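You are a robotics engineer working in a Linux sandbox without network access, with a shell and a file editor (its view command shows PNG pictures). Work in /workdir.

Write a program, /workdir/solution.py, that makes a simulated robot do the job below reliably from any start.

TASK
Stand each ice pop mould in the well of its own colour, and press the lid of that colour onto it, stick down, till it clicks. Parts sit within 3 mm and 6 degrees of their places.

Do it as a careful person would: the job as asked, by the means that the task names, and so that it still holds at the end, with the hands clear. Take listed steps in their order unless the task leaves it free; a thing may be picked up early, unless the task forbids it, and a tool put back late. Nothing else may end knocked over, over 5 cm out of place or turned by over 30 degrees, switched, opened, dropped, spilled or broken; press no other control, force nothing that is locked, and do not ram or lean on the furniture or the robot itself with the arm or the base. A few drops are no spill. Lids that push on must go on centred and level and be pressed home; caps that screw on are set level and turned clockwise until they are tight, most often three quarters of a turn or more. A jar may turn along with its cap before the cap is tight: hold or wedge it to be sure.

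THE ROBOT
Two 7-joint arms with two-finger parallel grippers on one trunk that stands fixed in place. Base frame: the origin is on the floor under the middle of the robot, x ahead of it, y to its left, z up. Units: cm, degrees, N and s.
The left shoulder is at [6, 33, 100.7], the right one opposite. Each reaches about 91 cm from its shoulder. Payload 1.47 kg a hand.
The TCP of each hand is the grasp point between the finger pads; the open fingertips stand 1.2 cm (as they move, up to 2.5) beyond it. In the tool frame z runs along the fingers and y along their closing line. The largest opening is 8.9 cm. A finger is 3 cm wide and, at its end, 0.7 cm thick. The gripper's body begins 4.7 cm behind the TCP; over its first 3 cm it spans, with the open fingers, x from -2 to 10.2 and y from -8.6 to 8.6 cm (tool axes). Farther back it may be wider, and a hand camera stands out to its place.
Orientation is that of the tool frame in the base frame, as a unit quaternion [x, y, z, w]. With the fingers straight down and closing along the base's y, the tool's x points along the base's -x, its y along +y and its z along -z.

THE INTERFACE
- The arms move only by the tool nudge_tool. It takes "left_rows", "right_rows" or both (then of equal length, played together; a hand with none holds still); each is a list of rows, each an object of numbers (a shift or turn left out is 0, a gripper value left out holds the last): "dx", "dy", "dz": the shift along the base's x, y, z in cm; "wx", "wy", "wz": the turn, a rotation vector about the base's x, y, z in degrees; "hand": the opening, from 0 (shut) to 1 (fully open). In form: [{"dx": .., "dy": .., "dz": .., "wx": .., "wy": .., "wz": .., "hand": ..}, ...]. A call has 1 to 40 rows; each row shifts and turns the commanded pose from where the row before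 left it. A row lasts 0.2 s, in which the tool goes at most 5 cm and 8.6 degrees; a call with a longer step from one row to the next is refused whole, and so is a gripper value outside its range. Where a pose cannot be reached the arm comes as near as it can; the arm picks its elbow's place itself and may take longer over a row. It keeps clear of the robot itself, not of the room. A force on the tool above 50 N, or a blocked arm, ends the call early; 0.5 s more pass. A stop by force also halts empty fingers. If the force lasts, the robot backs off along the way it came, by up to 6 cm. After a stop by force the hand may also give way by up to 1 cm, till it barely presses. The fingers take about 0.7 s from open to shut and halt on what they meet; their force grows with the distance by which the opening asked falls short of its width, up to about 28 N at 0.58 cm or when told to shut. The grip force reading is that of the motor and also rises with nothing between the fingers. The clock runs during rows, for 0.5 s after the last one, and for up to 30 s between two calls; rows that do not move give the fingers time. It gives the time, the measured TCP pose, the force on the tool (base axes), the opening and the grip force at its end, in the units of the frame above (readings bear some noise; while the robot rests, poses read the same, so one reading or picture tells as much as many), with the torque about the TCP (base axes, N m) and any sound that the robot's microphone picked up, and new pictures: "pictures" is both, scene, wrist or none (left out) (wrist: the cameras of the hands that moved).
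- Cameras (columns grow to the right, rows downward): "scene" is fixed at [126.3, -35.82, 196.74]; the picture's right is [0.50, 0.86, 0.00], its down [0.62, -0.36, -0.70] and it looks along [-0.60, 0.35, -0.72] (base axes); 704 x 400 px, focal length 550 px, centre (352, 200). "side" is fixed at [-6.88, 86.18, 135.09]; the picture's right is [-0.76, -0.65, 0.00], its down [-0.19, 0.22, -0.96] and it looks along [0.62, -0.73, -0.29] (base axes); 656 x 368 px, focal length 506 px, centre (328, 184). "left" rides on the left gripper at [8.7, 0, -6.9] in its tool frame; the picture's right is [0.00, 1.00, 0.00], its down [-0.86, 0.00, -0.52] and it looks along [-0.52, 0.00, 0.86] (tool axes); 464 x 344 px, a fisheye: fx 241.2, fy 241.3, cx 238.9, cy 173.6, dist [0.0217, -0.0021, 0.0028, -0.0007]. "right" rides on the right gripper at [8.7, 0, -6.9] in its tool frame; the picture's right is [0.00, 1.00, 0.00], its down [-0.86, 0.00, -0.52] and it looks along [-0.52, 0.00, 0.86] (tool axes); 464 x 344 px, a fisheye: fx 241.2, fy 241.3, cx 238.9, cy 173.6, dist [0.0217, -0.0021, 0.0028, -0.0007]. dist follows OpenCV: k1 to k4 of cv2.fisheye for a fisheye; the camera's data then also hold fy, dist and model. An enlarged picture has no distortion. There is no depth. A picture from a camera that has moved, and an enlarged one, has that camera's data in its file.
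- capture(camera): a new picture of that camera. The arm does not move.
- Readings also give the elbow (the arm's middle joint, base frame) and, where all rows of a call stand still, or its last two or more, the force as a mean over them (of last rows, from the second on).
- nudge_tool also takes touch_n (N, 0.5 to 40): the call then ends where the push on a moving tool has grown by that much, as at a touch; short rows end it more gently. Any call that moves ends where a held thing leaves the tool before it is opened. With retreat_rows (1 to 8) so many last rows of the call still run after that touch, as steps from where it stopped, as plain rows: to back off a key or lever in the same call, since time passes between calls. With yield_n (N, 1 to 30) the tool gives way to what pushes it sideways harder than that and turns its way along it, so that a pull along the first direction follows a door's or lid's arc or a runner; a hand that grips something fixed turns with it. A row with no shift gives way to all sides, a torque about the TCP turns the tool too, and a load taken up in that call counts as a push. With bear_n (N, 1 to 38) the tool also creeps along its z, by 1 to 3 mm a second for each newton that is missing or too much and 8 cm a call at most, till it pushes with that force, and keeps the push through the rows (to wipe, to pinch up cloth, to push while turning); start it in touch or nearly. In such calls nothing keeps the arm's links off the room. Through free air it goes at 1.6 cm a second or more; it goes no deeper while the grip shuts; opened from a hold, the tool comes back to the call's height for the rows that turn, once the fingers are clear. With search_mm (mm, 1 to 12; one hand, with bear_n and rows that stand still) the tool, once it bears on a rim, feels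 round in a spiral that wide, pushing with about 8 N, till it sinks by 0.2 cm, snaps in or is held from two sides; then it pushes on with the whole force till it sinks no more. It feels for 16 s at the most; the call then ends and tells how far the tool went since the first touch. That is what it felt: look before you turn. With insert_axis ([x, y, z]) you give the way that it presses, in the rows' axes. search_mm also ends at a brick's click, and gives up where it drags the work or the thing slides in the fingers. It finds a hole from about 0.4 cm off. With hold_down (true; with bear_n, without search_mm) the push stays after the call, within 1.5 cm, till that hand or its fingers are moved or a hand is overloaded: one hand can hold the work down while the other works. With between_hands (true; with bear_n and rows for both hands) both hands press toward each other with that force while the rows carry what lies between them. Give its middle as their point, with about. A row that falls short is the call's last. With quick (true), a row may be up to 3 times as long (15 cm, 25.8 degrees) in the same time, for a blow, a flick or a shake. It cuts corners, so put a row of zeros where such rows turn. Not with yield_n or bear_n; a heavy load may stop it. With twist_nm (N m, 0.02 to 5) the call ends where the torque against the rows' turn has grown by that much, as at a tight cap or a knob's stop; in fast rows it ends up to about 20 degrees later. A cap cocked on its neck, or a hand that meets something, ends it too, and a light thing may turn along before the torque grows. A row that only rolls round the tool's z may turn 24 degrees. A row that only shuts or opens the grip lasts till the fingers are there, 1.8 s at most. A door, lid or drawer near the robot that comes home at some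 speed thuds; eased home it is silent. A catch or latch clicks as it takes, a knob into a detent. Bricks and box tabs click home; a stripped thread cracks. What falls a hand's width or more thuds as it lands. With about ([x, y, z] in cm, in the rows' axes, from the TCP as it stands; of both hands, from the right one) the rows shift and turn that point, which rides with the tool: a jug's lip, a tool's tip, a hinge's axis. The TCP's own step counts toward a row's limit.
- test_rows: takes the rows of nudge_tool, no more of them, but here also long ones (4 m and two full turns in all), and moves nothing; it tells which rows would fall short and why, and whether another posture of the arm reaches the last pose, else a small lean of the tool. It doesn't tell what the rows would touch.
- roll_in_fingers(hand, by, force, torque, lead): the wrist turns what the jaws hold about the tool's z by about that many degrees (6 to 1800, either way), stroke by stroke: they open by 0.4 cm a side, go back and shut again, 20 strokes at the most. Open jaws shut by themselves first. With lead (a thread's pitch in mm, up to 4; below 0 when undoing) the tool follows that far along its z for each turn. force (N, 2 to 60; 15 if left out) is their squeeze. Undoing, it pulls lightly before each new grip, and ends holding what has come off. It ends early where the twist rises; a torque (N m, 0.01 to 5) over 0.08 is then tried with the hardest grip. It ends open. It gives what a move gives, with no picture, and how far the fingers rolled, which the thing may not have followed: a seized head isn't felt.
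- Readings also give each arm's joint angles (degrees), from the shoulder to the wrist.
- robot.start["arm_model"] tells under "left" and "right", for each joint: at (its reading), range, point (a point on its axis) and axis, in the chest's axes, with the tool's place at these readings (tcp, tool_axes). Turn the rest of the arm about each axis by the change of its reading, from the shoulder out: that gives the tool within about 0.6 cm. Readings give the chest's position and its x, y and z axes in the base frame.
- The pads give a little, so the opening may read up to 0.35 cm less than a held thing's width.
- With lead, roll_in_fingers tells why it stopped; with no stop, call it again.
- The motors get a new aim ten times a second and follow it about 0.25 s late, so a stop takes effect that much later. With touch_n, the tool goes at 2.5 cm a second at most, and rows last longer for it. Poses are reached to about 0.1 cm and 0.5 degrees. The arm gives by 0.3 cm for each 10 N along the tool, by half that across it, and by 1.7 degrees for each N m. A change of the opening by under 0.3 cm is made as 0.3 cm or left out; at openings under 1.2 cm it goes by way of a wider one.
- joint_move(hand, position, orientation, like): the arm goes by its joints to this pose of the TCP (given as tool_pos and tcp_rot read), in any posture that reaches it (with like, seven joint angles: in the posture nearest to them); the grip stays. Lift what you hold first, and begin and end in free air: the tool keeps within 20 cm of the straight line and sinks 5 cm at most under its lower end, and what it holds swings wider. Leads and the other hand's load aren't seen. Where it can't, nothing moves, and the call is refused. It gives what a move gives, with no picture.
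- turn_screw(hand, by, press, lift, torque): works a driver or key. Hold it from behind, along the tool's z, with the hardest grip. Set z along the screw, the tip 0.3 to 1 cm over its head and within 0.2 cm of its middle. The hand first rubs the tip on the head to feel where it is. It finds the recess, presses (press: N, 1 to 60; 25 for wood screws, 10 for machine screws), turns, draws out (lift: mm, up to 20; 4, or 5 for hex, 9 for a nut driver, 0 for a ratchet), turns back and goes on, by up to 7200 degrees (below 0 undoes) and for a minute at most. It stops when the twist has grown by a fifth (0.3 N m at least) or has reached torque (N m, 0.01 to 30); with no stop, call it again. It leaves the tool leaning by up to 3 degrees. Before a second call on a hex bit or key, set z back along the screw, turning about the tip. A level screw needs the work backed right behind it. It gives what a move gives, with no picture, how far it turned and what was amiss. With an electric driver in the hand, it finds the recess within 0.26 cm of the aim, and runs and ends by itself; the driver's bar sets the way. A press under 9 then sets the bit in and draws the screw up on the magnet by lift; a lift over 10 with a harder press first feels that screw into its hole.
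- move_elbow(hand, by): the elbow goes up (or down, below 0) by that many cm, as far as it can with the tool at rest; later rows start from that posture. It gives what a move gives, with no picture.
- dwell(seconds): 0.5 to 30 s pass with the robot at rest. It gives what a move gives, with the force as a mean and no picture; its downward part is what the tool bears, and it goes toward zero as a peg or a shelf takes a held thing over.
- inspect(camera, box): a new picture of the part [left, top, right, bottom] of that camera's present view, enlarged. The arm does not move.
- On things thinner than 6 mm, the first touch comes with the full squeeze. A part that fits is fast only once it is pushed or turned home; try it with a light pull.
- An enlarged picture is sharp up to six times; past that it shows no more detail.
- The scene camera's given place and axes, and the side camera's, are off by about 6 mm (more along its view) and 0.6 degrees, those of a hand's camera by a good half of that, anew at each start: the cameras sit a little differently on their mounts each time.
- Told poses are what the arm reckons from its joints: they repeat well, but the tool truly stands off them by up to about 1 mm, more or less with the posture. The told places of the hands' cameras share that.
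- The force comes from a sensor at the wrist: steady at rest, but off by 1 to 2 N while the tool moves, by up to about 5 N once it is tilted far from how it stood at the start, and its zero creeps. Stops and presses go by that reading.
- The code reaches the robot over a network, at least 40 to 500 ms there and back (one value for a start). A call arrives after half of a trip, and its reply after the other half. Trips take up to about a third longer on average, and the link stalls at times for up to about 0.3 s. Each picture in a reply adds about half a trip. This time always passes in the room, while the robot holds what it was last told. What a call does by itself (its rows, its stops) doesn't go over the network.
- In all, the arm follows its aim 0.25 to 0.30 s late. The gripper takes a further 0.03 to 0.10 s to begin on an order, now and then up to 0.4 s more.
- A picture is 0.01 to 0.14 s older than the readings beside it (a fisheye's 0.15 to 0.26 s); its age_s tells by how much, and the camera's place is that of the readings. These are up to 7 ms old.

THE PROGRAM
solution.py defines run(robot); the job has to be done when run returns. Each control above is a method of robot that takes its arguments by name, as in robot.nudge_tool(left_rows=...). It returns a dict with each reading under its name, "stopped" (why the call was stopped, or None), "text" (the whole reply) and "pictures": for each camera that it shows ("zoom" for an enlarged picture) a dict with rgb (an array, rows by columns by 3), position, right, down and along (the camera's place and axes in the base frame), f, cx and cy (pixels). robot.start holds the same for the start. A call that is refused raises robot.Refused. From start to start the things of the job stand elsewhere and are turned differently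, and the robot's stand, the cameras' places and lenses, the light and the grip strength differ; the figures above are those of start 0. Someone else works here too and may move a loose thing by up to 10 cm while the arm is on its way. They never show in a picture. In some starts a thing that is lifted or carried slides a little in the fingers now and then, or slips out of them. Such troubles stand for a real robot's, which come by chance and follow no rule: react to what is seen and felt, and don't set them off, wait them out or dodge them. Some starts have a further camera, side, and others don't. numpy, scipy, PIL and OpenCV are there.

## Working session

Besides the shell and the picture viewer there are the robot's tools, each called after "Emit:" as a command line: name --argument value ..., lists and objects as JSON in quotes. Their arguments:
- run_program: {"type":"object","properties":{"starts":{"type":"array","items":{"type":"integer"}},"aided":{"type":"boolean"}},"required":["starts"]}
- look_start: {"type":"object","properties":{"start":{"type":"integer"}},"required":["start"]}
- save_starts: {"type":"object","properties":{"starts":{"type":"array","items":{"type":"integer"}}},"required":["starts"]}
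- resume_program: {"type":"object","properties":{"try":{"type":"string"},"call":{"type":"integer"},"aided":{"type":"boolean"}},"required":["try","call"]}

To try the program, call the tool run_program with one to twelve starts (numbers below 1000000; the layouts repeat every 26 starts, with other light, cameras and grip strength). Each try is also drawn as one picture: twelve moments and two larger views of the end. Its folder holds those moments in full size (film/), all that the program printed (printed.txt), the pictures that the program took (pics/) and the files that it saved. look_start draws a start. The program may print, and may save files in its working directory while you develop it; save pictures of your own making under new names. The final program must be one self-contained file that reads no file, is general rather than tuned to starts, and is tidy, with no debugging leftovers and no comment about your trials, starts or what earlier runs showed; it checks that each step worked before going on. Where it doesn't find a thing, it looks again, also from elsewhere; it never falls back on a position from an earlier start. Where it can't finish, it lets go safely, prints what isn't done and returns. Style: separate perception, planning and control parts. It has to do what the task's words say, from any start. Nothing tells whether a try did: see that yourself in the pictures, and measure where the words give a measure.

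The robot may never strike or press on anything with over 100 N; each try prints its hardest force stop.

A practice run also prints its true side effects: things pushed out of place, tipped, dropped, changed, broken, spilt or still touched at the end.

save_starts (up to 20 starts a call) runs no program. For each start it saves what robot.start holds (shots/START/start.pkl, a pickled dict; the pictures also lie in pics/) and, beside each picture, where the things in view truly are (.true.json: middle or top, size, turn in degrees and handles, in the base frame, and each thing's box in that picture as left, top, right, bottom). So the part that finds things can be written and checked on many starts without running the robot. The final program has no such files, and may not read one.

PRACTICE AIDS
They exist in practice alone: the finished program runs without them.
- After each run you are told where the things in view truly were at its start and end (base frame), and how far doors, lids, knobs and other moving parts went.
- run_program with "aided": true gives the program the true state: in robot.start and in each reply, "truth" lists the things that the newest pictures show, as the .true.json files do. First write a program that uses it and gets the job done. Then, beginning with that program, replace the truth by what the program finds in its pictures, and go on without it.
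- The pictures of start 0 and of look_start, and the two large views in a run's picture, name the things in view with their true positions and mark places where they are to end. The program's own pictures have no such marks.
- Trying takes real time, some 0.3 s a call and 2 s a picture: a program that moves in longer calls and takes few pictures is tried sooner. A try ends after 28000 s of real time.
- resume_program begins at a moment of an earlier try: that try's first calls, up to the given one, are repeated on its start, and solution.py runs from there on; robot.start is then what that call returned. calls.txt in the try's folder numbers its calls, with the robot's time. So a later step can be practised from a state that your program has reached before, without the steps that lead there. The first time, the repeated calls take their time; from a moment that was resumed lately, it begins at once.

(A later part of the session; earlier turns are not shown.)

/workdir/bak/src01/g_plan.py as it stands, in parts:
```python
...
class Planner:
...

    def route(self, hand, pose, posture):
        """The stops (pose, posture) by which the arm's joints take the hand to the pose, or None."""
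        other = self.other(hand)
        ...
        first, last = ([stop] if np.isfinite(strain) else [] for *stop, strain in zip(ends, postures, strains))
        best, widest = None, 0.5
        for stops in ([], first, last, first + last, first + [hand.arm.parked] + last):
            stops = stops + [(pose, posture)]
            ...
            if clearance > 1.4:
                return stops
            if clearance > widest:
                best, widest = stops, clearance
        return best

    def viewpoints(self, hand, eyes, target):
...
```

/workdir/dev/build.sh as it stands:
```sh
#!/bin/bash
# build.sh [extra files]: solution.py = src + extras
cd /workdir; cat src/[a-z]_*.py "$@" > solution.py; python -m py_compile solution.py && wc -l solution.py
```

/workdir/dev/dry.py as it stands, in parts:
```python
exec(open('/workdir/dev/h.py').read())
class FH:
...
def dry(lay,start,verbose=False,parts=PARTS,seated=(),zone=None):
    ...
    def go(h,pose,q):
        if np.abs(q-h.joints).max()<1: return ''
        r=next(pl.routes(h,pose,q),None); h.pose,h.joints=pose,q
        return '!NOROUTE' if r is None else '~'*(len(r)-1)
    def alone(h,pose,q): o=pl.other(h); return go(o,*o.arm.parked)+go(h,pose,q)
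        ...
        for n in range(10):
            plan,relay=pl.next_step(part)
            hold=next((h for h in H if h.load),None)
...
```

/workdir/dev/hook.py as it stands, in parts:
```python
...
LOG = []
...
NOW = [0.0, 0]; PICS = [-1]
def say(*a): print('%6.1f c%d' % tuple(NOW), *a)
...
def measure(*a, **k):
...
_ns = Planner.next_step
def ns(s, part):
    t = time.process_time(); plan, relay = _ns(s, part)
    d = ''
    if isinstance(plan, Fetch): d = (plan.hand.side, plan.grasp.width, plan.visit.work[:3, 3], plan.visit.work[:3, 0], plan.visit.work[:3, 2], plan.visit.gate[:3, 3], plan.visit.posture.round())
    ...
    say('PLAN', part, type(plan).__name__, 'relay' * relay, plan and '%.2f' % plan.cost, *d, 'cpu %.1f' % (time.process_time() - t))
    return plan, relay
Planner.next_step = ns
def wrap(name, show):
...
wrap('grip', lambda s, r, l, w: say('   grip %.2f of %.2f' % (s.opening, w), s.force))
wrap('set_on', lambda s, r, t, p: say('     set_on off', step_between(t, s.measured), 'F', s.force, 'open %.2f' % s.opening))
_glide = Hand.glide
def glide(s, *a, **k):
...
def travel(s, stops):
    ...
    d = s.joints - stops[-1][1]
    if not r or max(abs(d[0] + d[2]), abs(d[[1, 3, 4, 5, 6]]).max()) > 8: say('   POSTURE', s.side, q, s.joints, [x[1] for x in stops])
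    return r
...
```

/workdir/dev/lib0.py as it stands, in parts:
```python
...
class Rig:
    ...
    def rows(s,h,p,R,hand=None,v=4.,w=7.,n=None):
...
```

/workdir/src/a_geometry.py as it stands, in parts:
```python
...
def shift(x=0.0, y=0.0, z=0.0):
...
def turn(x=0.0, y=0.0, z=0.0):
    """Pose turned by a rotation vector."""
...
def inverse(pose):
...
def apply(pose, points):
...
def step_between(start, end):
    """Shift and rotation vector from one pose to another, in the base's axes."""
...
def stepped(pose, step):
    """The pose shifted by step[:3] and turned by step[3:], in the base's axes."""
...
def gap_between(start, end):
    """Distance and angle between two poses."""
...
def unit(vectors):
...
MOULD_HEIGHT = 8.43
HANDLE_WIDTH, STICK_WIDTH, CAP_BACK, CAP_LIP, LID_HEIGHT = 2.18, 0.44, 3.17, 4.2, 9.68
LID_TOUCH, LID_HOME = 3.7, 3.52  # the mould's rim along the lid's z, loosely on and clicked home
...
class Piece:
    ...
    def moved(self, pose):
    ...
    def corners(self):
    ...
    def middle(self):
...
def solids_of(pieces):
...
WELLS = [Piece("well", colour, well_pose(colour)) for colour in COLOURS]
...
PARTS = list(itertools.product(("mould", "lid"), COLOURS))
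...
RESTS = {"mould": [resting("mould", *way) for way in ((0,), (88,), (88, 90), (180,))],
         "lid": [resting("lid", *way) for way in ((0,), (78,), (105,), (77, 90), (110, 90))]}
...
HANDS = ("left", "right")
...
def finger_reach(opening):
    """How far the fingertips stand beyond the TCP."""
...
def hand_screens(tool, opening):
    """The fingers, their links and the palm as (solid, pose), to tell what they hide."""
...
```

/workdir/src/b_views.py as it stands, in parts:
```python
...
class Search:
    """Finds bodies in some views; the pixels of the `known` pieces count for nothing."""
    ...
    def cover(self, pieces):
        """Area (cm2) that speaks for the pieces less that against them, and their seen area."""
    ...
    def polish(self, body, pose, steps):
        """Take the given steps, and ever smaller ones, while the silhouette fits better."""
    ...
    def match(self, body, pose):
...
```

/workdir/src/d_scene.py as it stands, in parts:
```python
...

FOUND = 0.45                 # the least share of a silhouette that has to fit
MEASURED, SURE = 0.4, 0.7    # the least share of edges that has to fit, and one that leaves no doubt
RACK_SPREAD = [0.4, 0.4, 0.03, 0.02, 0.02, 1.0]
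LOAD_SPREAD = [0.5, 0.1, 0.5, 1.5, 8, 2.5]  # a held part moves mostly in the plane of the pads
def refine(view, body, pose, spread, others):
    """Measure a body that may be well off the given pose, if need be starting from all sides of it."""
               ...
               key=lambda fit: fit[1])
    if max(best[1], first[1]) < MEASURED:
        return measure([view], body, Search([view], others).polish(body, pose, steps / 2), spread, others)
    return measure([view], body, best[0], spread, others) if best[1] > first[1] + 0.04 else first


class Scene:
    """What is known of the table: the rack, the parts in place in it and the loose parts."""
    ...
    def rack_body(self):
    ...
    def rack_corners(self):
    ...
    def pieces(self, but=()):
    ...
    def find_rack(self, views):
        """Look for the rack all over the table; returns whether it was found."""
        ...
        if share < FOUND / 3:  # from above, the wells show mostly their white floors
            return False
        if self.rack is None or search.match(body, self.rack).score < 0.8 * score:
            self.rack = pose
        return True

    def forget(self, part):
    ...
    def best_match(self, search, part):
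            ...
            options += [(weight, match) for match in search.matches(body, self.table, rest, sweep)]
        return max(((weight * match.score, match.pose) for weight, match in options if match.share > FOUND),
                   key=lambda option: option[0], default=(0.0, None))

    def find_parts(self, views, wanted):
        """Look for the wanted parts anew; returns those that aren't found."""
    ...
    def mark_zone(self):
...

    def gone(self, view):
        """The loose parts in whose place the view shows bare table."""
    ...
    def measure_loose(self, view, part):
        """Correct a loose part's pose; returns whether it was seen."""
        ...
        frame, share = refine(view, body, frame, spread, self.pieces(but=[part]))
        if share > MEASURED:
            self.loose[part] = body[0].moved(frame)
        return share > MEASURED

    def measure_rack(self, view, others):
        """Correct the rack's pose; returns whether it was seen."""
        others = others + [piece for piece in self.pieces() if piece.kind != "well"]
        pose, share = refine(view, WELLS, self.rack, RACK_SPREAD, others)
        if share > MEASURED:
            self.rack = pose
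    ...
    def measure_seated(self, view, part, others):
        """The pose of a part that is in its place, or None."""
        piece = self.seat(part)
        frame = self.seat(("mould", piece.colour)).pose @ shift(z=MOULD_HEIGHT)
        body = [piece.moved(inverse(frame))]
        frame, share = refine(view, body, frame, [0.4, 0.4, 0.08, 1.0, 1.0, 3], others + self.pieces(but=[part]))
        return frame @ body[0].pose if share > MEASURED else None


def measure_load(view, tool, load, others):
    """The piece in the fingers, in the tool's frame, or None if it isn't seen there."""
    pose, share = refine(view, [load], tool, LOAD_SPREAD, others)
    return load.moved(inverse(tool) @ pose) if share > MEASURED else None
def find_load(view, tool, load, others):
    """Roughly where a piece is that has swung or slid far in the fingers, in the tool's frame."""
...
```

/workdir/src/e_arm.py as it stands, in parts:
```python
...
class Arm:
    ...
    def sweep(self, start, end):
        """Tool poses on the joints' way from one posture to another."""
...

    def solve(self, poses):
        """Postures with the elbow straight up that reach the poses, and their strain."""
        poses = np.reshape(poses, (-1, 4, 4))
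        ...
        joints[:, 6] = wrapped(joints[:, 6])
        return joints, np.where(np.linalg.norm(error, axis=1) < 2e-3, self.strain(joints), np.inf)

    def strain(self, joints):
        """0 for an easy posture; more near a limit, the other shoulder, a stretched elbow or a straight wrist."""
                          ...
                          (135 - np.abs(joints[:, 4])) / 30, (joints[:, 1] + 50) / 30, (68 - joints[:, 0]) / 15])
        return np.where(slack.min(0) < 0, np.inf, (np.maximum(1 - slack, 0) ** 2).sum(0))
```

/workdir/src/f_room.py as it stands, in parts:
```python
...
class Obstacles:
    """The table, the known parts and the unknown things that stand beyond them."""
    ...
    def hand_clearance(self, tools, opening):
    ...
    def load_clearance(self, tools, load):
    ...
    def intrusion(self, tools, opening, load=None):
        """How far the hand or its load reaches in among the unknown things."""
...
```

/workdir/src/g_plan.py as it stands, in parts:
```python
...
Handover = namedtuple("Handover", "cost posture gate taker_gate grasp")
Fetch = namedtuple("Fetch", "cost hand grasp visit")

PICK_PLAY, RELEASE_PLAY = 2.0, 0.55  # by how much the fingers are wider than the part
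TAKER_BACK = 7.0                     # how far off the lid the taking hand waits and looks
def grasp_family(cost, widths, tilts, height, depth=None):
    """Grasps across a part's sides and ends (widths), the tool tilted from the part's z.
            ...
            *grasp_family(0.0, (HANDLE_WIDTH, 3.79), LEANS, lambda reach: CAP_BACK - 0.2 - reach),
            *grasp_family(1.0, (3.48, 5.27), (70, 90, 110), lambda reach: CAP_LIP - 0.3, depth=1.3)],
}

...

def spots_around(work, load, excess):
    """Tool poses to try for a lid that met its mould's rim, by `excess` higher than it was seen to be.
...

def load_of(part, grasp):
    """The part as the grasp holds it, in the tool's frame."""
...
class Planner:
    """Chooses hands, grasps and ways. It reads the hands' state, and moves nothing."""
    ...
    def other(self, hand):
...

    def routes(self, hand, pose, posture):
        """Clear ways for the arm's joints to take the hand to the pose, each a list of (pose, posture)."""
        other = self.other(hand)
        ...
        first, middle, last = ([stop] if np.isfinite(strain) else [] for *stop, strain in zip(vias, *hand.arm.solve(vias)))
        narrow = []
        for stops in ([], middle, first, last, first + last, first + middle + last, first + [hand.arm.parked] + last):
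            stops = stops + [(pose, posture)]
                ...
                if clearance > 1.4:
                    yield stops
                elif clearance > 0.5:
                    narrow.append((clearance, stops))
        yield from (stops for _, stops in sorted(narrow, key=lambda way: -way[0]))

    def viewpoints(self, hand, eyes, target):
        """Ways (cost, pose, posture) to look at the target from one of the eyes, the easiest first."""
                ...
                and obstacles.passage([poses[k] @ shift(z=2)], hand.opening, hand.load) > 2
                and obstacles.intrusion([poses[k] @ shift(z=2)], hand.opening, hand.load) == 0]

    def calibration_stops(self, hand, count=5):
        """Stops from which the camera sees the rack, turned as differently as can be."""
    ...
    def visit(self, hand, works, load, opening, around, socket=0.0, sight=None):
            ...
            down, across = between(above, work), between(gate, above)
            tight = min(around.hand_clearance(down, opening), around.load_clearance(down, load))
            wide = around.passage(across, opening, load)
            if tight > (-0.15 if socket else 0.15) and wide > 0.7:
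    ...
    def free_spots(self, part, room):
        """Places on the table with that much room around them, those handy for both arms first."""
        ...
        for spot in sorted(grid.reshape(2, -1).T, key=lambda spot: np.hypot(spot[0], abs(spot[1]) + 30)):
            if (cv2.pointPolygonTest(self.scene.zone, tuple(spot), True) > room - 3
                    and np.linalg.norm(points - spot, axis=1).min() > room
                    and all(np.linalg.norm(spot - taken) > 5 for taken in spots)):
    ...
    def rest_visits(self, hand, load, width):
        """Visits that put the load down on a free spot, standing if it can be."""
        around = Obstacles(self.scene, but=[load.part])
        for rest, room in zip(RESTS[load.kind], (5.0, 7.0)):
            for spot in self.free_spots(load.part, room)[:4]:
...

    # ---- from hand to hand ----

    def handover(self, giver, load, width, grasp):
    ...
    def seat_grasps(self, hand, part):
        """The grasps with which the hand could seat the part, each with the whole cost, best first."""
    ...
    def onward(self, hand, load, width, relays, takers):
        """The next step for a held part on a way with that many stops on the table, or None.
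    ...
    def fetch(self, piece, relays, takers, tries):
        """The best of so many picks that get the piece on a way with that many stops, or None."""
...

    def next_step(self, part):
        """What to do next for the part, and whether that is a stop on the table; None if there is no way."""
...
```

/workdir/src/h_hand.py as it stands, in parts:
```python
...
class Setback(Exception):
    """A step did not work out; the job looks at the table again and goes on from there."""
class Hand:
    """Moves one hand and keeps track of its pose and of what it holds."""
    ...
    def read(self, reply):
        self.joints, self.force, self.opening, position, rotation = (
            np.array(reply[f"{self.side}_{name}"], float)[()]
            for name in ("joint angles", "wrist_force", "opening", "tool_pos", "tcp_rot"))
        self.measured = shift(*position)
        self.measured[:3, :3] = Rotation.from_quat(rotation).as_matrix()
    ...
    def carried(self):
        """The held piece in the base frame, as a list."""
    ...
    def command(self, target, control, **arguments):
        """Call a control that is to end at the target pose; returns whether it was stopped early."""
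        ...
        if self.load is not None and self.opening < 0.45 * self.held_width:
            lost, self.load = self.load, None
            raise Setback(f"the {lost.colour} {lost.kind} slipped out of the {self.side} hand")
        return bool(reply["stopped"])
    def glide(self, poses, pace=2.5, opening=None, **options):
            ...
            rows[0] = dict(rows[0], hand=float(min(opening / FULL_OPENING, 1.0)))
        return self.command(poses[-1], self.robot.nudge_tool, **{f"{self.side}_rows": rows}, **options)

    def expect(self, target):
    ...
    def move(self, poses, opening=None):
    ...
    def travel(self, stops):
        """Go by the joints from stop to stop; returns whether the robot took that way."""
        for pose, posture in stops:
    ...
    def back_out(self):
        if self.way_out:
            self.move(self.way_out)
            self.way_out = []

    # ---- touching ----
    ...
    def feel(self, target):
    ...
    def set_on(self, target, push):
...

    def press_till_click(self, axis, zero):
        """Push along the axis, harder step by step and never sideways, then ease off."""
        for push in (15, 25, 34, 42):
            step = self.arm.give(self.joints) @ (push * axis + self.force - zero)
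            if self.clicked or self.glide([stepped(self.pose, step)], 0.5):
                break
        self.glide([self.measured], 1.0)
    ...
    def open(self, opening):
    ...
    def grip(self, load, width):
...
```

```bash
cd /workdir; python - <<'E'
def sub(p,pairs):
    s=open(p).read()
    for a,b in pairs:
        assert s.count(a)==1,(p,a,s.count(a))
        s=s.replace(a,b)
    open(p,'w').write(s)
def cut(p,a,b,new):
    s=open(p).read(); i=s.index(a); j=s.index(b,i) if b else len(s)
    open(p,'w').write(s[:i]+new+s[j:])

# ---- scene
sub('src/d_scene.py',[
('''MEASURED, SURE = 0.4, 0.7    # the least share of edges that has to fit, and one that leaves no doubt
''','''# Shares of edges that have to fit: of the rack or a held part, of a free part, and to leave no doubt.
MEASURED, CLEAR, SURE = 0.4, 0.5, 0.7
'''),
('FOUND = 0.45                 # the least','FOUND = 0.45  # the least'),
('if max(best[1], first[1]) < MEASURED:','if max(best[1], first[1]) < CLEAR:'),
('''        return measure([view], body, Search([view], others).polish(body, pose, steps / 2), spread, others)
    return''','''        afar = measure([view], body, Search([view], others).polish(body, pose, steps / 2), spread, others)
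        best = max(best, afar, key=lambda fit: fit[1])
    return'''),
('''        return max(((weight * match.score, match.pose) for weight, match in options if match.share > FOUND),
                   key=lambda option: option[0], default=(0.0, None))
''','''        options = [(weight * match.score, match.pose) for weight, match in options if match.share > FOUND]
        if part in self.loose and search.cover(known[1:])[1] < 6:
            options.append((20.0, known[1].pose))  # out of sight, it is taken to be where it was
        return max(options, key=lambda option: option[0], default=(0.0, None))
'''),
('''        if share > MEASURED:
            self.loose[part] = body[0].moved(frame)
        return share > MEASURED
''','''        if share > CLEAR:
            self.loose[part] = body[0].moved(frame)
        return share > CLEAR
'''),
('''        others = others + [piece for piece in self.pieces() if piece.kind != "well"]
        pose, share = refine(view, WELLS, self.rack, RACK_SPREAD, others)
''','''        body = [piece for piece in self.rack_body() if piece.kind != "lid"]
        others = others + self.pieces(but=[piece.part for piece in body])
        pose, share = refine(view, body, self.rack, RACK_SPREAD, others)
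'''),
('''        """The pose of a part that is in its place, or None."""
        piece = self.seat(part)
        frame = self.seat(("mould", piece.colour)).pose @ shift(z=MOULD_HEIGHT)
        body = [piece.moved(inverse(frame))]
        frame, share = refine(view, body, frame, [0.4, 0.4, 0.08, 1.0, 1.0, 3], others + self.pieces(but=[part]))
        return frame @ body[0].pose if share > MEASURED else None
''','''        """The pose of a part that is in its place, or None."""
        piece = self.seat(part)
        frame = self.seat(("mould", piece.colour)).pose @ shift(z=MOULD_HEIGHT)
        body = [piece.moved(inverse(frame))]
        found, share = refine(view, body, frame, [0.4, 0.4, 0.08, 1.0, 1.0, 3], others + self.pieces(but=[part]))
        if share < CLEAR:
            return None
        if gap_between(frame, found)[0] > 0.8:  # more than the play in a well: the rack has moved
            self.rack = shift(*(found - frame)[:2, 3]) @ self.rack
        return found @ body[0].pose
'''),
])

# ---- arm
sub('src/e_arm.py',[
('''    def solve(self, poses):
        """Postures with the elbow straight up that reach the poses, and their strain."""''',
'''    def solve(self, poses, leeway=0.0):
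        """Postures with the elbow straight up that reach the poses, and their strain."""'''),
('self.strain(joints), np.inf)','self.strain(joints, leeway), np.inf)'),
('def strain(self, joints):','def strain(self, joints, leeway):'),
('slack.min(0) < 0, np.inf','slack.min(0) < -leeway, np.inf'),
])

# ---- plan
cut('src/g_plan.py','def spots_around','def load_of','''class RimSearch:
    """Guesses where a mould's mouth lies, from where its lid met the rim. Spots are in the lid's axes."""
    SPOTS = np.mgrid[-0.75:0.76:0.03, -0.75:0.76:0.03].transpose(1, 2, 0)

    def __init__(self):
        distance = np.linalg.norm(self.SPOTS, axis=2)
        self.odds = np.exp(-0.5 * (distance / 0.13) ** 2) + 0.04 * np.exp(-0.5 * (distance / 0.3) ** 2)

    def best(self):
        return self.SPOTS.reshape(-1, 2)[cv2.GaussianBlur(self.odds, (0, 0), 2.0).argmax()]

    def missed(self, spot, contact):
        """The lid didn't drop at the spot; it has to go toward the side on which it touched."""
        offsets = self.SPOTS - spot
        self.odds *= 1 - 0.9 * np.exp(-(np.linalg.norm(offsets, axis=2) / 0.1) ** 4)
        self.odds *= np.exp(1.2 * unit(offsets) @ unit(contact / [2.5, 1.0]))


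''')
sub('src/g_plan.py',[
('''Fetch = namedtuple("Fetch", "cost hand grasp visit")
''','''Fetch = namedtuple("Fetch", "cost hand grasp visit")
Step = namedtuple("Step", "part plan relay")  # with `relay` the part's way has a stop on the table
'''),
('''            *grasp_family(1.0, (3.48, 5.27), (70, 90, 110), lambda reach: CAP_LIP - 0.3, depth=1.3)],
''','''            *grasp_family(1.0, (3.48, 5.27), (70, 90, 110), lambda reach: CAP_LIP - 0.3, depth=1.3),
            *grasp_family(1.0, (STICK_WIDTH, 1.38), (70, 100, 130), lambda reach: LID_HEIGHT - 1.6, depth=1.4),
            *grasp_family(2.0, (None, 1.38), (75,), lambda reach: LID_HEIGHT - 2.6, depth=0.7)],
'''),
('''                and obstacles.intrusion([poses[k] @ shift(z=2)], hand.opening, hand.load) == 0]
''','''                and obstacles.intrusion([poses[k] @ shift(z=2)], hand.opening, hand.load) == 0
                and (hand.load is None or self.scene.within_zone(hand.load.moved(poses[k]).middle()) > -2)]
'''),
('''            tight = min(around.hand_clearance(down, opening), around.load_clearance(down, load))
''','''            brush = 0.0 if socket else 1.2  # a part on the table may lie against another
            tight = min(around.hand_clearance(down, opening), around.load_clearance(down, load) + brush)
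'''),
('cv2.pointPolygonTest(self.scene.zone, tuple(spot), True) > room - 3\n                    and np','self.scene.within_zone(spot) > room / 2 and np'),
('zip(RESTS[load.kind], (5.0, 7.0))','zip(RESTS[load.kind], (4.5, 6.5))'),
('''    # ---- from hand to hand ----
''','''    def release_visit(self, hand):
        """A visit on which the hand is rid of its load, however that sits in the fingers, or None."""
        load, opening = hand.load, hand.opening + PICK_PLAY
        height = self.scene.table + max(load.corners()[:, 2].max(), finger_reach(hand.opening) + 0.5)
        visits = (self.visit(hand, [shift(*spot, height) @ turn(z=angle) @ turn(y=180) for angle in range(0, 360, 30)],
                             load, opening, Obstacles(self.scene))
                  for room in (7.0, 5.0, 3.0) for spot in self.free_spots(load.part, room))
        return next(filter(None, itertools.chain(self.rest_visits(hand, load, hand.opening), visits)), None)

    # ---- from hand to hand ----
'''),
])
cut('src/g_plan.py','    def next_step(self, part):',None,'''    def next_step(self, parts):
        """The next step for the first of the parts that needs the fewest stops; None if none has a way."""
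        holder = next((hand for hand in self.hands if hand.load is not None), None)
        for relays, part in itertools.product(range(3), parts):
            takers = {hand: self.seat_grasps(hand, part) if part[0] == "lid" else [] for hand in self.hands}
            if holder is None:
                plan = self.fetch(self.scene.loose[part], relays, takers, tries=1 if relays else 8)
            else:
                plan = self.onward(holder, holder.load, holder.opening, relays, takers)
            if plan is not None:
                return Step(part, plan, relays > 0)
        return None
''')
sub('src/d_scene.py',[('''    def gone(self, view):''','''    def within_zone(self, point):
        """How far the point lies within the zone; below zero outside of it."""
        return cv2.pointPolygonTest(self.zone, (float(point[0]), float(point[1])), True)

    def gone(self, view):''')])

# ---- hand
sub('src/h_hand.py',[
('''        self.joints, self.force, self.opening, position, rotation = (
            np.array(reply[f"{self.side}_{name}"], float)[()]
            for name in ("joint angles", "wrist_force", "opening", "tool_pos", "tcp_rot"))
''','''        self.joints, self.force, self.torque, self.opening, position, rotation = (
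            np.array(reply[f"{self.side}_{name}"], float)[()]
            for name in ("joint angles", "wrist_force", "wrist_torque", "opening", "tool_pos", "tcp_rot"))
'''),
('''        return self.command(poses[-1], self.robot.nudge_tool, **{f"{self.side}_rows": rows}, **options)
''','''        return any(self.command(poses[-1], self.robot.nudge_tool, **{f"{self.side}_rows": rows[k:k + 40]}, **options)
                   for k in range(0, len(rows), 40))
'''),
('''        """Go by the joints from stop to stop; returns whether the robot took that way."""''','''        """Go by the joints from stop to stop."""'''),
('''                return False
            self.expect(pose)
        return True
''','''                self.glide(list(self.arm.sweep(self.joints, posture)[1:-1]) + [pose], pace=4.0)
            self.expect(pose)
'''),
('''        if self.way_out:
            self.move(self.way_out)
            self.way_out = []
''','''        way, self.way_out = self.way_out, []
        if way:
            self.move(way)
'''),
('''            if self.clicked or self.glide([stepped(self.pose, step)], 0.5):
''','''            if self.glide([stepped(self.pose, step)], 0.5) or self.clicked:
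'''),
('''    def press_till_click(''','''    def contact(self, point, zero):
        """Where, seen from the point, the load is pushed; `zero` is the force and torque without a push."""
        force, torque = self.force - zero[0], 100 * (self.torque - zero[1])
        return np.cross(force, torque - np.cross(point - self.measured[:3, 3], force)) / (force @ force + 1)

    def press_till_click('''),
('(push * axis + self.force - zero)','(push * axis + self.force - zero[0])'),
])
sub('src/h_hand.py',[('''            lost, self.load = self.load, None
''','''            lost, self.load, self.pose = self.load, None, self.measured
''')])
E
cat > src/i_job.py <<'E'


# =============================================================================
# Control: the job
# =============================================================================

class Job:
    # The effort that a part may take in all, and in one hold; a step counts 1 and a setback 4.
    EFFORT, HOLD_EFFORT = 64, 16
    PROBES = 24  # how often a lid is set on its mould's rim before the hand looks again
    # Where the camera looks over the table from (x, y), and where it looks again if need be.
    LOOKOUTS = (((50, 34), (50, 16), (50, -2), (50, -18), (48, -34)),
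                ((62, 42), (38, 45), (62, 18), (62, -18), (38, -48), (62, -45)))

    def __init__(self, robot):
        self.hands = [Hand(robot, side) for side in HANDS]
        self.refused = robot.Refused
        self.scene = Scene()
        self.planner = Planner(self.scene, self.hands)
        self.efforts = Counter()
        self.effort_at_pick = 0

    @property
    def holder(self):
        return next((hand for hand in self.hands if hand.load is not None), None)

    # ---- moving ----

    def travel(self, hand, pose, posture):
        if max(gap_between(hand.pose, pose)) < 0.8:
            return
        stops = self.planner.route(hand, pose, posture)
        if stops is None and hand.pose[2, 3] < self.scene.table + 20:
            hand.move([shift(z=self.scene.table + 22 - hand.pose[2, 3]) @ hand.pose])
            stops = self.planner.route(hand, pose, posture)
        if stops is None:
            raise Setback(f"the {hand.side} hand has no clear way")
        hand.travel(stops)

    def park(self, hand):
        self.travel(hand, *hand.arm.parked)

    def go_alone(self, hand, pose, posture):
        self.park(self.planner.other(hand))
        self.travel(hand, pose, posture)

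    # ---- looking ----

    def look_around(self, lookouts):
        views, table = [], self.scene.table
        for x, y in lookouts:
            hand = self.holder or self.hands[y < 0]
            eyes = [(x, y, table + 38), (x - 8, y, table + 36)] + [(x + 5, 0.6 * y, table + 38)] * (hand is self.holder)
            options = self.planner.viewpoints(hand, eyes, (max(x, 58), y, table))
            if options:
                self.go_alone(hand, *options[0][1:])
                views.append((hand, hand.look(screens=solids_of(hand.carried()))))
        return views

    def calibrate(self, hand):
        views = []
        for stop in self.planner.calibration_stops(hand):
            self.go_alone(hand, *stop)
            views.append(hand.look(self.scene.rack_corners()))
        if len(views) < 3:
            raise Setback(f"the {hand.side} camera can't get a view of the rack")
        rough = Search(views).polish(WELLS, self.scene.rack, np.diag([0.4, 0.4, 0.3, 0, 0, 2])[[0, 1, 2, 5]])
        mount, rack, share = calibrate(views, rough, [])
        if share < MEASURED:
            raise Setback(f"the {hand.side} camera's views of the rack don't agree")
        hand.mount, self.scene.rack = mount, rack

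    def survey(self, thorough):
        """Find the rack and all parts; the cameras are calibrated on the rack the first time."""
        views, missing = [], None
        for lookouts in [sum(self.LOOKOUTS, ())] if thorough else self.LOOKOUTS:
            views += self.look_around(lookouts)
            if not self.scene.find_rack([view for _, view in views]):
                continue
            for hand in self.hands[::-1]:
                if hand.mount is None:
                    self.calibrate(hand)
            for hand, view in views:
                view.pose = view.told @ hand.mount
            wanted = [part for part in self.undone() if self.holder is None or part != self.holder.load.part]
            missing = self.scene.find_parts([view for _, view in views], wanted)
            if not missing:
                break
        if missing is None:
            raise Setback("the rack is not to be seen")
        if self.scene.zone is None:
            self.scene.mark_zone()

    def check_surroundings(self, hand):
        for kind, colour in self.scene.gone(hand.look(screens=solids_of(hand.carried()))):
            self.scene.forget((kind, colour))
            raise Setback(f"the {colour} {kind} is no longer where it was")

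    def check_load(self, holder, viewer):
        """Measure with the viewer's camera how the held part sits in the holder's fingers."""
        screens = [] if viewer is holder else hand_screens(holder.pose, holder.opening)
        guess, others = holder.load, self.scene.pieces()
        for widen in (False, True):
            if widen:
                guess = find_load(viewer.look(screens=screens), holder.pose, guess, others)
            view = viewer.look(guess.moved(holder.pose).corners(), screens)
            load = measure_load(view, holder.pose, guess, others)
            if load is not None:
                holder.load = load
                return
        raise Setback(f"the {guess.colour} {guess.kind} isn't seen in the fingers as it should be")

    def check_seated(self, hand, part):
        """The measured pose of a part that should be in its place."""
        piece = self.scene.seat(part)
        outline = piece.corners() if part[0] == "lid" else apply(piece.pose, piece.solids[0].upper)
        pose = self.scene.measure_seated(hand.look(outline), part, hand.carried())
        if pose is None:
            if part[0] == "mould":  # a lid that has clicked can't have come off
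                self.scene.forget(part)
            raise Setback(f"the {part[1]} {part[0]} isn't seen in its place")
        return pose

    def check_place(self, hand, part):
        """Measure the pose at which the part will first touch its place."""
        if part[0] == "lid":
            return self.check_seated(hand, ("mould", part[1])) @ shift(z=MOULD_HEIGHT + LID_TOUCH) @ turn(x=180)
        if not self.scene.measure_rack(hand.look(self.scene.rack_corners()), hand.carried()):
            raise Setback("the rack isn't seen where it was")
        return self.scene.seat(part).pose

    # ---- to the work and back ----

    def arrive(self, hand, visit):
        self.go_alone(hand, visit.gate, visit.posture)
        self.check_surroundings(hand)
        if hand.load is not None:
            self.check_load(hand, hand)

    @staticmethod
    def approach(hand, visit, work, opening=None):
        """Go to just over the corrected work pose; returns False if that needs a new plan."""
        distance, angle = gap_between(visit.work, work)
        above = shift(*visit.above[:3, 3] - visit.work[:3, 3]) @ work
        if distance > 1.2 or angle > 12 or not np.isfinite(hand.arm.solve([above, work], leeway=0.2)[1]).all():
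            return False
        way_in = [] if hand.way_out else [above, above]
        hand.way_out = [above, visit.gate] if gap_between(above, visit.gate)[0] > 2 else [above]
        hand.move(way_in + [shift(z=visit.near) @ work], opening)
        return True

    def bring(self, hand, visit, goal):
        """Bring the load to just over the goal. Returns the tool's pose for the goal, or None for a new plan."""
        for _ in range(3):
            load = hand.load
            work = goal @ inverse(load.pose)
            if not self.approach(hand, visit, work):
                break
            self.check_load(hand, hand)
            if np.linalg.norm(hand.load.corners() - load.corners(), axis=1).max() < 0.3:  # it hasn't slid
                hand.load = load
                return work
        return None

    @staticmethod
    def take(hand, work, part, grasp):
        hand.open(grasp.width + PICK_PLAY)
        if hand.feel(work) > 0.3:
            raise Setback(f"the fingers met something on their way to the {part[1]} {part[0]}")
        hand.grip(load_of(part, grasp), grasp.width)

    @staticmethod
    def lower(hand, work, beyond):
        """Lower the load to the work pose, or till it touches up to so far beyond it."""
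        height = hand.feel(shift(z=-beyond) @ work) - beyond
        if height > 0.6:
            raise Setback(f"the {hand.load.colour} {hand.load.kind} met something {height:.1f} cm too high")

    def press_on(self, hand, work):
        """Set the lid on lightly here and there till it drops over its mould's rim, then press it home."""
        lid, depth = work @ hand.load.pose, CAP_LIP - LID_TOUCH
        axis, lift = lid[:3, 2], shift(*-2.2 * depth * lid[:3, 2])
        self.lower(hand, lift @ work, 0.0)
        zero, search, spot = (hand.force, hand.torque), RimSearch(), work
        hand.clicked, on_rim = False, 0.4 * depth  # a lid that stays higher than this is on the rim
        for _ in range(self.PROBES):
            hand.set_on(spot, 6 * axis)
            lip = apply(hand.measured @ hand.load.pose, [0, 0, CAP_LIP])
            place = apply(inverse(lid), lip)
            height = CAP_LIP - place[2]
            if hand.clicked or height < on_rim:
                hand.press_till_click(axis, zero)
                break
            if height > on_rim + 1.2 * depth:  # the earlier, lower spots were not on the rim
                search = RimSearch()
            on_rim = max(on_rim, height - 0.6 * depth)
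            search.missed(place[:2], hand.contact(lip, zero) @ lid[:3, :2])
            last, spot = spot, shift(*lid[:3, :2] @ search.best()) @ work
            hand.glide([lift @ last, lift @ spot], 1.5)
        if not hand.clicked:
            raise Setback(f"the {hand.load.colour} lid didn't click")

    # ---- the steps ----

    def pick(self, part, hand, grasp, visit):
        self.arrive(hand, visit)
        if not self.scene.measure_loose(hand.look(self.scene.loose[part].corners()), part):
            self.scene.forget(part)
            raise Setback(f"the {part[1]} {part[0]} isn't seen where it was")
        work = self.scene.loose[part].pose @ grasp.pose
        if self.approach(hand, visit, work, grasp.width + PICK_PLAY):
            self.take(hand, work, part, grasp)
            self.scene.forget(part)
            self.effort_at_pick = self.efforts[part]
            hand.back_out()

    def pass_over(self, plan):
        giver, grasp = self.holder, plan.grasp
        taker = self.planner.other(giver)
        self.go_alone(giver, plan.gate, plan.posture)
        self.travel(taker, plan.taker_gate, taker.arm.solve(plan.taker_gate)[0][0])
        self.check_load(giver, taker)
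        work = giver.carried()[0].pose @ grasp.pose
        distance, angle = gap_between(work @ shift(z=-TAKER_BACK), plan.taker_gate)
        if distance > 3 or angle > 12:
            return
        taker.way_out = [work @ shift(z=-TAKER_BACK)]
        taker.move([work @ shift(z=-4.2)], grasp.width + PICK_PLAY)
        self.take(taker, work, giver.load.part, grasp)
        taker.way_out, giver.way_out = [], [giver.pose @ shift(z=-TAKER_BACK)]
        giver.open(giver.opening + PICK_PLAY)
        giver.back_out()
        self.park(giver)

    def leave(self, hand):
        """Let go of the load on the table."""
        piece = hand.load.moved(hand.measured)
        self.scene.loose[piece.part] = piece
        hand.open(hand.opening + PICK_PLAY)
        hand.back_out()

    def put_down(self, visit):
        hand = self.holder
        goal = visit.work @ hand.load.pose
        self.arrive(hand, visit)
        work = self.bring(hand, visit, goal)
        if work is not None:
            self.lower(hand, work, 0.3)
            self.leave(hand)

    def release(self, hand):
        """Be rid of the load on a free spot, going by touch alone."""
        visit = self.planner.release_visit(hand)
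        if visit is None:
            raise Setback("there is no free spot on the table")
        self.go_alone(hand, visit.gate, visit.posture)
        self.approach(hand, visit, visit.work)
        hand.feel(shift(z=-0.5) @ visit.work)
        self.leave(hand)

    def seat(self, visit):
        hand, scene = self.holder, self.scene
        part = hand.load.part
        within = inverse(scene.seat(part).pose) @ visit.work @ hand.load.pose  # one way round or the other
        self.arrive(hand, visit)
        work = self.bring(hand, visit, self.check_place(hand, part) @ within)
        if work is None:
            return
        if part[0] == "mould":
            self.lower(hand, work, 0.5)
        else:
            self.press_on(hand, work)
        hand.open(hand.opening + RELEASE_PLAY)
        scene.seated.add(part)
        self.planner.unlucky.clear()
        hand.back_out()
        self.check_seated(hand, part)

    def advance(self, part, plan, relay):
        try:
            if plan is None:
                self.release(self.holder)
            elif isinstance(plan, Fetch):
                self.pick(part, plan.hand, plan.grasp, plan.visit)
            elif isinstance(plan, Handover):
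                self.pass_over(plan)
            elif relay:
                self.put_down(plan)
            else:
                self.seat(plan)
        except Setback:
            if plan is not None and part not in self.scene.seated:
                self.planner.unlucky.append(plan.visit.gate if isinstance(plan, Fetch) else plan.gate)
            raise

    # ---- the whole job ----

    def undone(self):
        return [part for part in PARTS if part not in self.scene.seated]

    def ready(self, part):
        return self.efforts[part] < self.EFFORT and (part[0] == "mould" or ("mould", part[1]) in self.scene.seated)

    def next_step(self):
        """The next step, or None. A step without a plan puts the held part away."""
        if self.holder is not None:
            part = self.holder.load.part
            hopeful = self.ready(part) and self.efforts[part] < self.effort_at_pick + self.HOLD_EFFORT
            return hopeful and self.planner.next_step([part]) or Step(part, None, True)
        parts = [part for part in self.undone() if part in self.scene.loose and self.ready(part)]
        steps = (self.planner.next_step([part for part in parts if part[0] == kind]) for kind in ("mould", "lid"))
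        return next(filter(None, steps), None)

    def run(self):
        """Work till all is done or nothing more can be; returns the parts that are not in place."""
        setbacks, known, stuck = 0, False, 0
        while self.undone() and stuck < 2 and max(self.efforts.values(), default=0) < 1.5 * self.EFFORT:
            step, undone = None, len(self.undone())
            try:
                for hand in self.hands:
                    hand.back_out()
                if not known:
                    self.survey(thorough=stuck > 0 or setbacks > 2)
                step = self.next_step()
                known, stuck = step is not None, 0 if step else stuck + 1
                if step is not None:
                    self.efforts[step.part] += 1
                    self.advance(*step)
            except (Setback, self.refused) as setback:
                print(f"Setback: {setback}.")
                self.efforts[step and step.part] += 4
                setbacks, known = setbacks + 1, False
            if len(self.undone()) < undone:
                setbacks = 0
        for hand in self.hands:
            with contextlib.suppress(Setback, self.refused):
                hand.back_out()
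                if hand.load is not None:
                    self.release(hand)
                self.park(hand)
        return self.undone()


def run(robot):
    undone = Job(robot).run()
    print("Not done: " + ", ".join(f"{colour} {kind}" for kind, colour in undone) if undone else "All done.")
E
python - <<'E'
import os; os.chdir('/workdir')
def sub(p,pairs):
    s=open(p).read()
    for a,b in pairs:
        assert s.count(a)==1,(p,a,s.count(a))
        s=s.replace(a,b)
    open(p,'w').write(s)
sub('src/g_plan.py',[
('''    def routes(self, hand, pose, posture):
        """Clear ways for the arm's joints to take the hand to the pose, each a list of (pose, posture)."""''',
'''    def route(self, hand, pose, posture):
        """A clear way for the arm's joints to take the hand to the pose, as a list of (pose, posture), or None."""'''),
('''        narrow = []
''','''        best, widest = None, 0.5
'''),
('''                    yield stops
                elif clearance > 0.5:
                    narrow.append((clearance, stops))
        yield from (stops for _, stops in sorted(narrow, key=lambda way: -way[0]))
''','''                    return stops
                if clearance > widest:
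                    best, widest = stops, clearance
        return best
''')])
sub('dev/dry.py',[("r=next(pl.routes(h,pose,q),None)","r=pl.route(h,pose,q)"),("plan,relay=pl.next_step(part)","_,plan,relay=pl.next_step([part]) or (0,None,0)")])
sub('dev/hook.py',[
('''def ns(s, part):
    t = time.process_time(); plan, relay = _ns(s, part)
''','''def ns(s, parts):
    t = time.process_time(); step = _ns(s, parts)
    if not parts: return step
    part, plan, relay = step or (parts, None, False)
'''),
("    return plan, relay\n","    return step\n"),
("    if not r or max(abs","    if max(abs"),
("wrap('set_on', lambda s, r, t, p: say('     set_on off', step_between(t, s.measured), 'F', s.force, 'open %.2f' % s.opening))",
"""def on_set(s, r, t, p):
    f = sys._getframe(2).f_locals; lid = f['lid']; lip = apply(s.measured @ s.load.pose, [0, 0, CAP_LIP])
    at = apply(inverse(lid), lip) - [0, 0, CAP_LIP]; c = s.contact(lip, f['zero']) @ lid[:3, :2]
    LOG.append(dict(what='probe', side=s.side, part=s.load.part, lid=lid, work=f['work'], at=at, contact=c, F=s.force - f['zero'][0], t=NOW[0]))
    say('     probe', s.side, at * [1, 1, -1], 'c', c, 'F', s.force - f['zero'][0], 'open %.2f' % s.opening)
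wrap('set_on', on_set)"""),
])
E
cat > tmp/s7.py <<'E'
exec(open('/workdir/dev/h.py').read())
rng=np.random.default_rng(0)
for sd,cap in ((.12,.1),(.2,.1),(.12,.06),(.3,.1)):
    N=[]
    for _ in range(300):
        c=rng.normal(0,sd,2); S=RimSearch(); spot=np.zeros(2); bias=rng.normal(0,.4,2); drift=rng.normal(0,.03,2)
        for n in range(1,61):
            at=spot+rng.normal(0,.055,2)+drift; d=c-at
            if np.linalg.norm(d)<cap: break
            a=np.arctan2(d[1],d[0])+rng.choice([-1,1])*np.arccos(min(cap/np.linalg.norm(d),1))*.8
            S.missed(at+rng.normal(0,.03,2),np.array([np.sign(np.cos(a))*1.0+1.3*np.cos(a),1.4*np.sin(a)])+bias+rng.normal(0,.5,2)); spot=S.best()
        N.append(n)
    print(sd,cap,np.mean(N),np.percentile(N,[50,90,99]),np.mean(np.array(N)>24))
E
python tmp/s7.py; dev/build.sh dev/hook.py
```

```text
0.12 0.1 3.9266666666666667 [ 3.  6. 60.] 0.016666666666666666
0.2 0.1 6.6 [ 4. 12. 60.] 0.03333333333333333
0.12 0.06 11.593333333333334 [ 7.  22.1 60. ] 0.09666666666666666
0.3 0.1 11.573333333333334 [ 7. 24. 60.] 0.09666666666666666
1879 solution.py
```

```bash
cd /workdir; python - <<'E'
s=open('src/g_plan.py').read(); i=s.index('class RimSearch'); j=s.index('def load_of')
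open('src/g_plan.py','w').write(s[:i]+'''class RimSearch:
    """Guesses where a mould's mouth lies, from where its lid met the rim. Spots are in the lid's axes."""
    SPOTS = np.mgrid[-0.75:0.76:0.03, -0.75:0.76:0.03].transpose(1, 2, 0)

    def __init__(self):
        distance = np.linalg.norm(self.SPOTS, axis=2)
        self.odds = np.exp(-0.5 * (distance / 0.13) ** 2) + 0.04 * np.exp(-0.5 * (distance / 0.3) ** 2)
        self.aim, self.strays = np.zeros(2), [np.zeros(2)]

    def missed(self, spot, contact):
        """Aim anew after the lid stayed up at the spot; it has to go toward the side on which it touched."""
        offsets = self.SPOTS - spot
        self.odds *= 1 - 0.85 * np.exp(-(np.linalg.norm(offsets, axis=2) / 0.09) ** 4)
        self.odds *= np.exp(5 / (3 + len(self.strays)) * unit(offsets) @ unit(contact / [2.5, 1.0]))
        self.strays.append(spot - self.aim)
        likeliest = self.SPOTS.reshape(-1, 2)[cv2.GaussianBlur(self.odds, (0, 0), 1.3).argmax()]
        self.aim = likeliest - np.mean(self.strays, 0)


'''+s[j:])
s=open('src/i_job.py').read().replace('search.best()','search.aim'); open('src/i_job.py','w').write(s)
E
sed -i 's/S.best()/S.aim/' tmp/s7.py; python tmp/s7.py; dev/build.sh dev/hook.py; python - <<'E'
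import pickle; L=pickle.load(open('/workdir/tmp/layouts.pkl','rb')); print(len(L))
E
(python dev/dry.py tmp/layouts.pkl 0 > tmp/a.txt & python dev/dry.py tmp/layouts.pkl 2 > tmp/b.txt; wait); cat tmp/a.txt tmp/b.txt
```

```text
0.12 0.1 3.993333333333333 [ 3.   7.  29.3] 0.016666666666666666
0.2 0.1 6.753333333333333 [ 4.   13.   52.08] 0.04
0.12 0.06 9.103333333333333 [ 6.   19.1  50.02] 0.08
0.3 0.1 13.096666666666666 [ 9.  27.1 60. ] 0.13
1880 solution.py
20
0 True 48s [52.  6.] -6 mp: Ls0 0(0.1) | mb: Ls0 0(0.6) | mg: Le15 15(0.2) | my: Ls0 0(0.8) | mr: Ls0 0(0.6) | lp: Rs0~>s 0(0.4) | lb: Rs0~>s 0(0.6) | lg: Rs15~>s 0(0.5) | ly: Rs0~>s 0(0.6) | lr: Rs15~>s~ 0(0.6)
2 True 31s [64.  4.] 122 mp: Ls28 28(0.1) | mb: Ls15 15(1.0) | mg: Ls15 15(0.7) | my: Ls15 15(0.7) | mr: Ls15 15(0.7) | lp: Rs0>s 28(0.4) | lb: Rs0~>s 15(0.8) | lg: Rs15~>s 15(0.6) | ly: Rs0>s 15(0.6) | lr: Rs15~>s 15(0.6)
```

```bash
cd /workdir; cp -r src bak/src05
```

```text
(no output)
```

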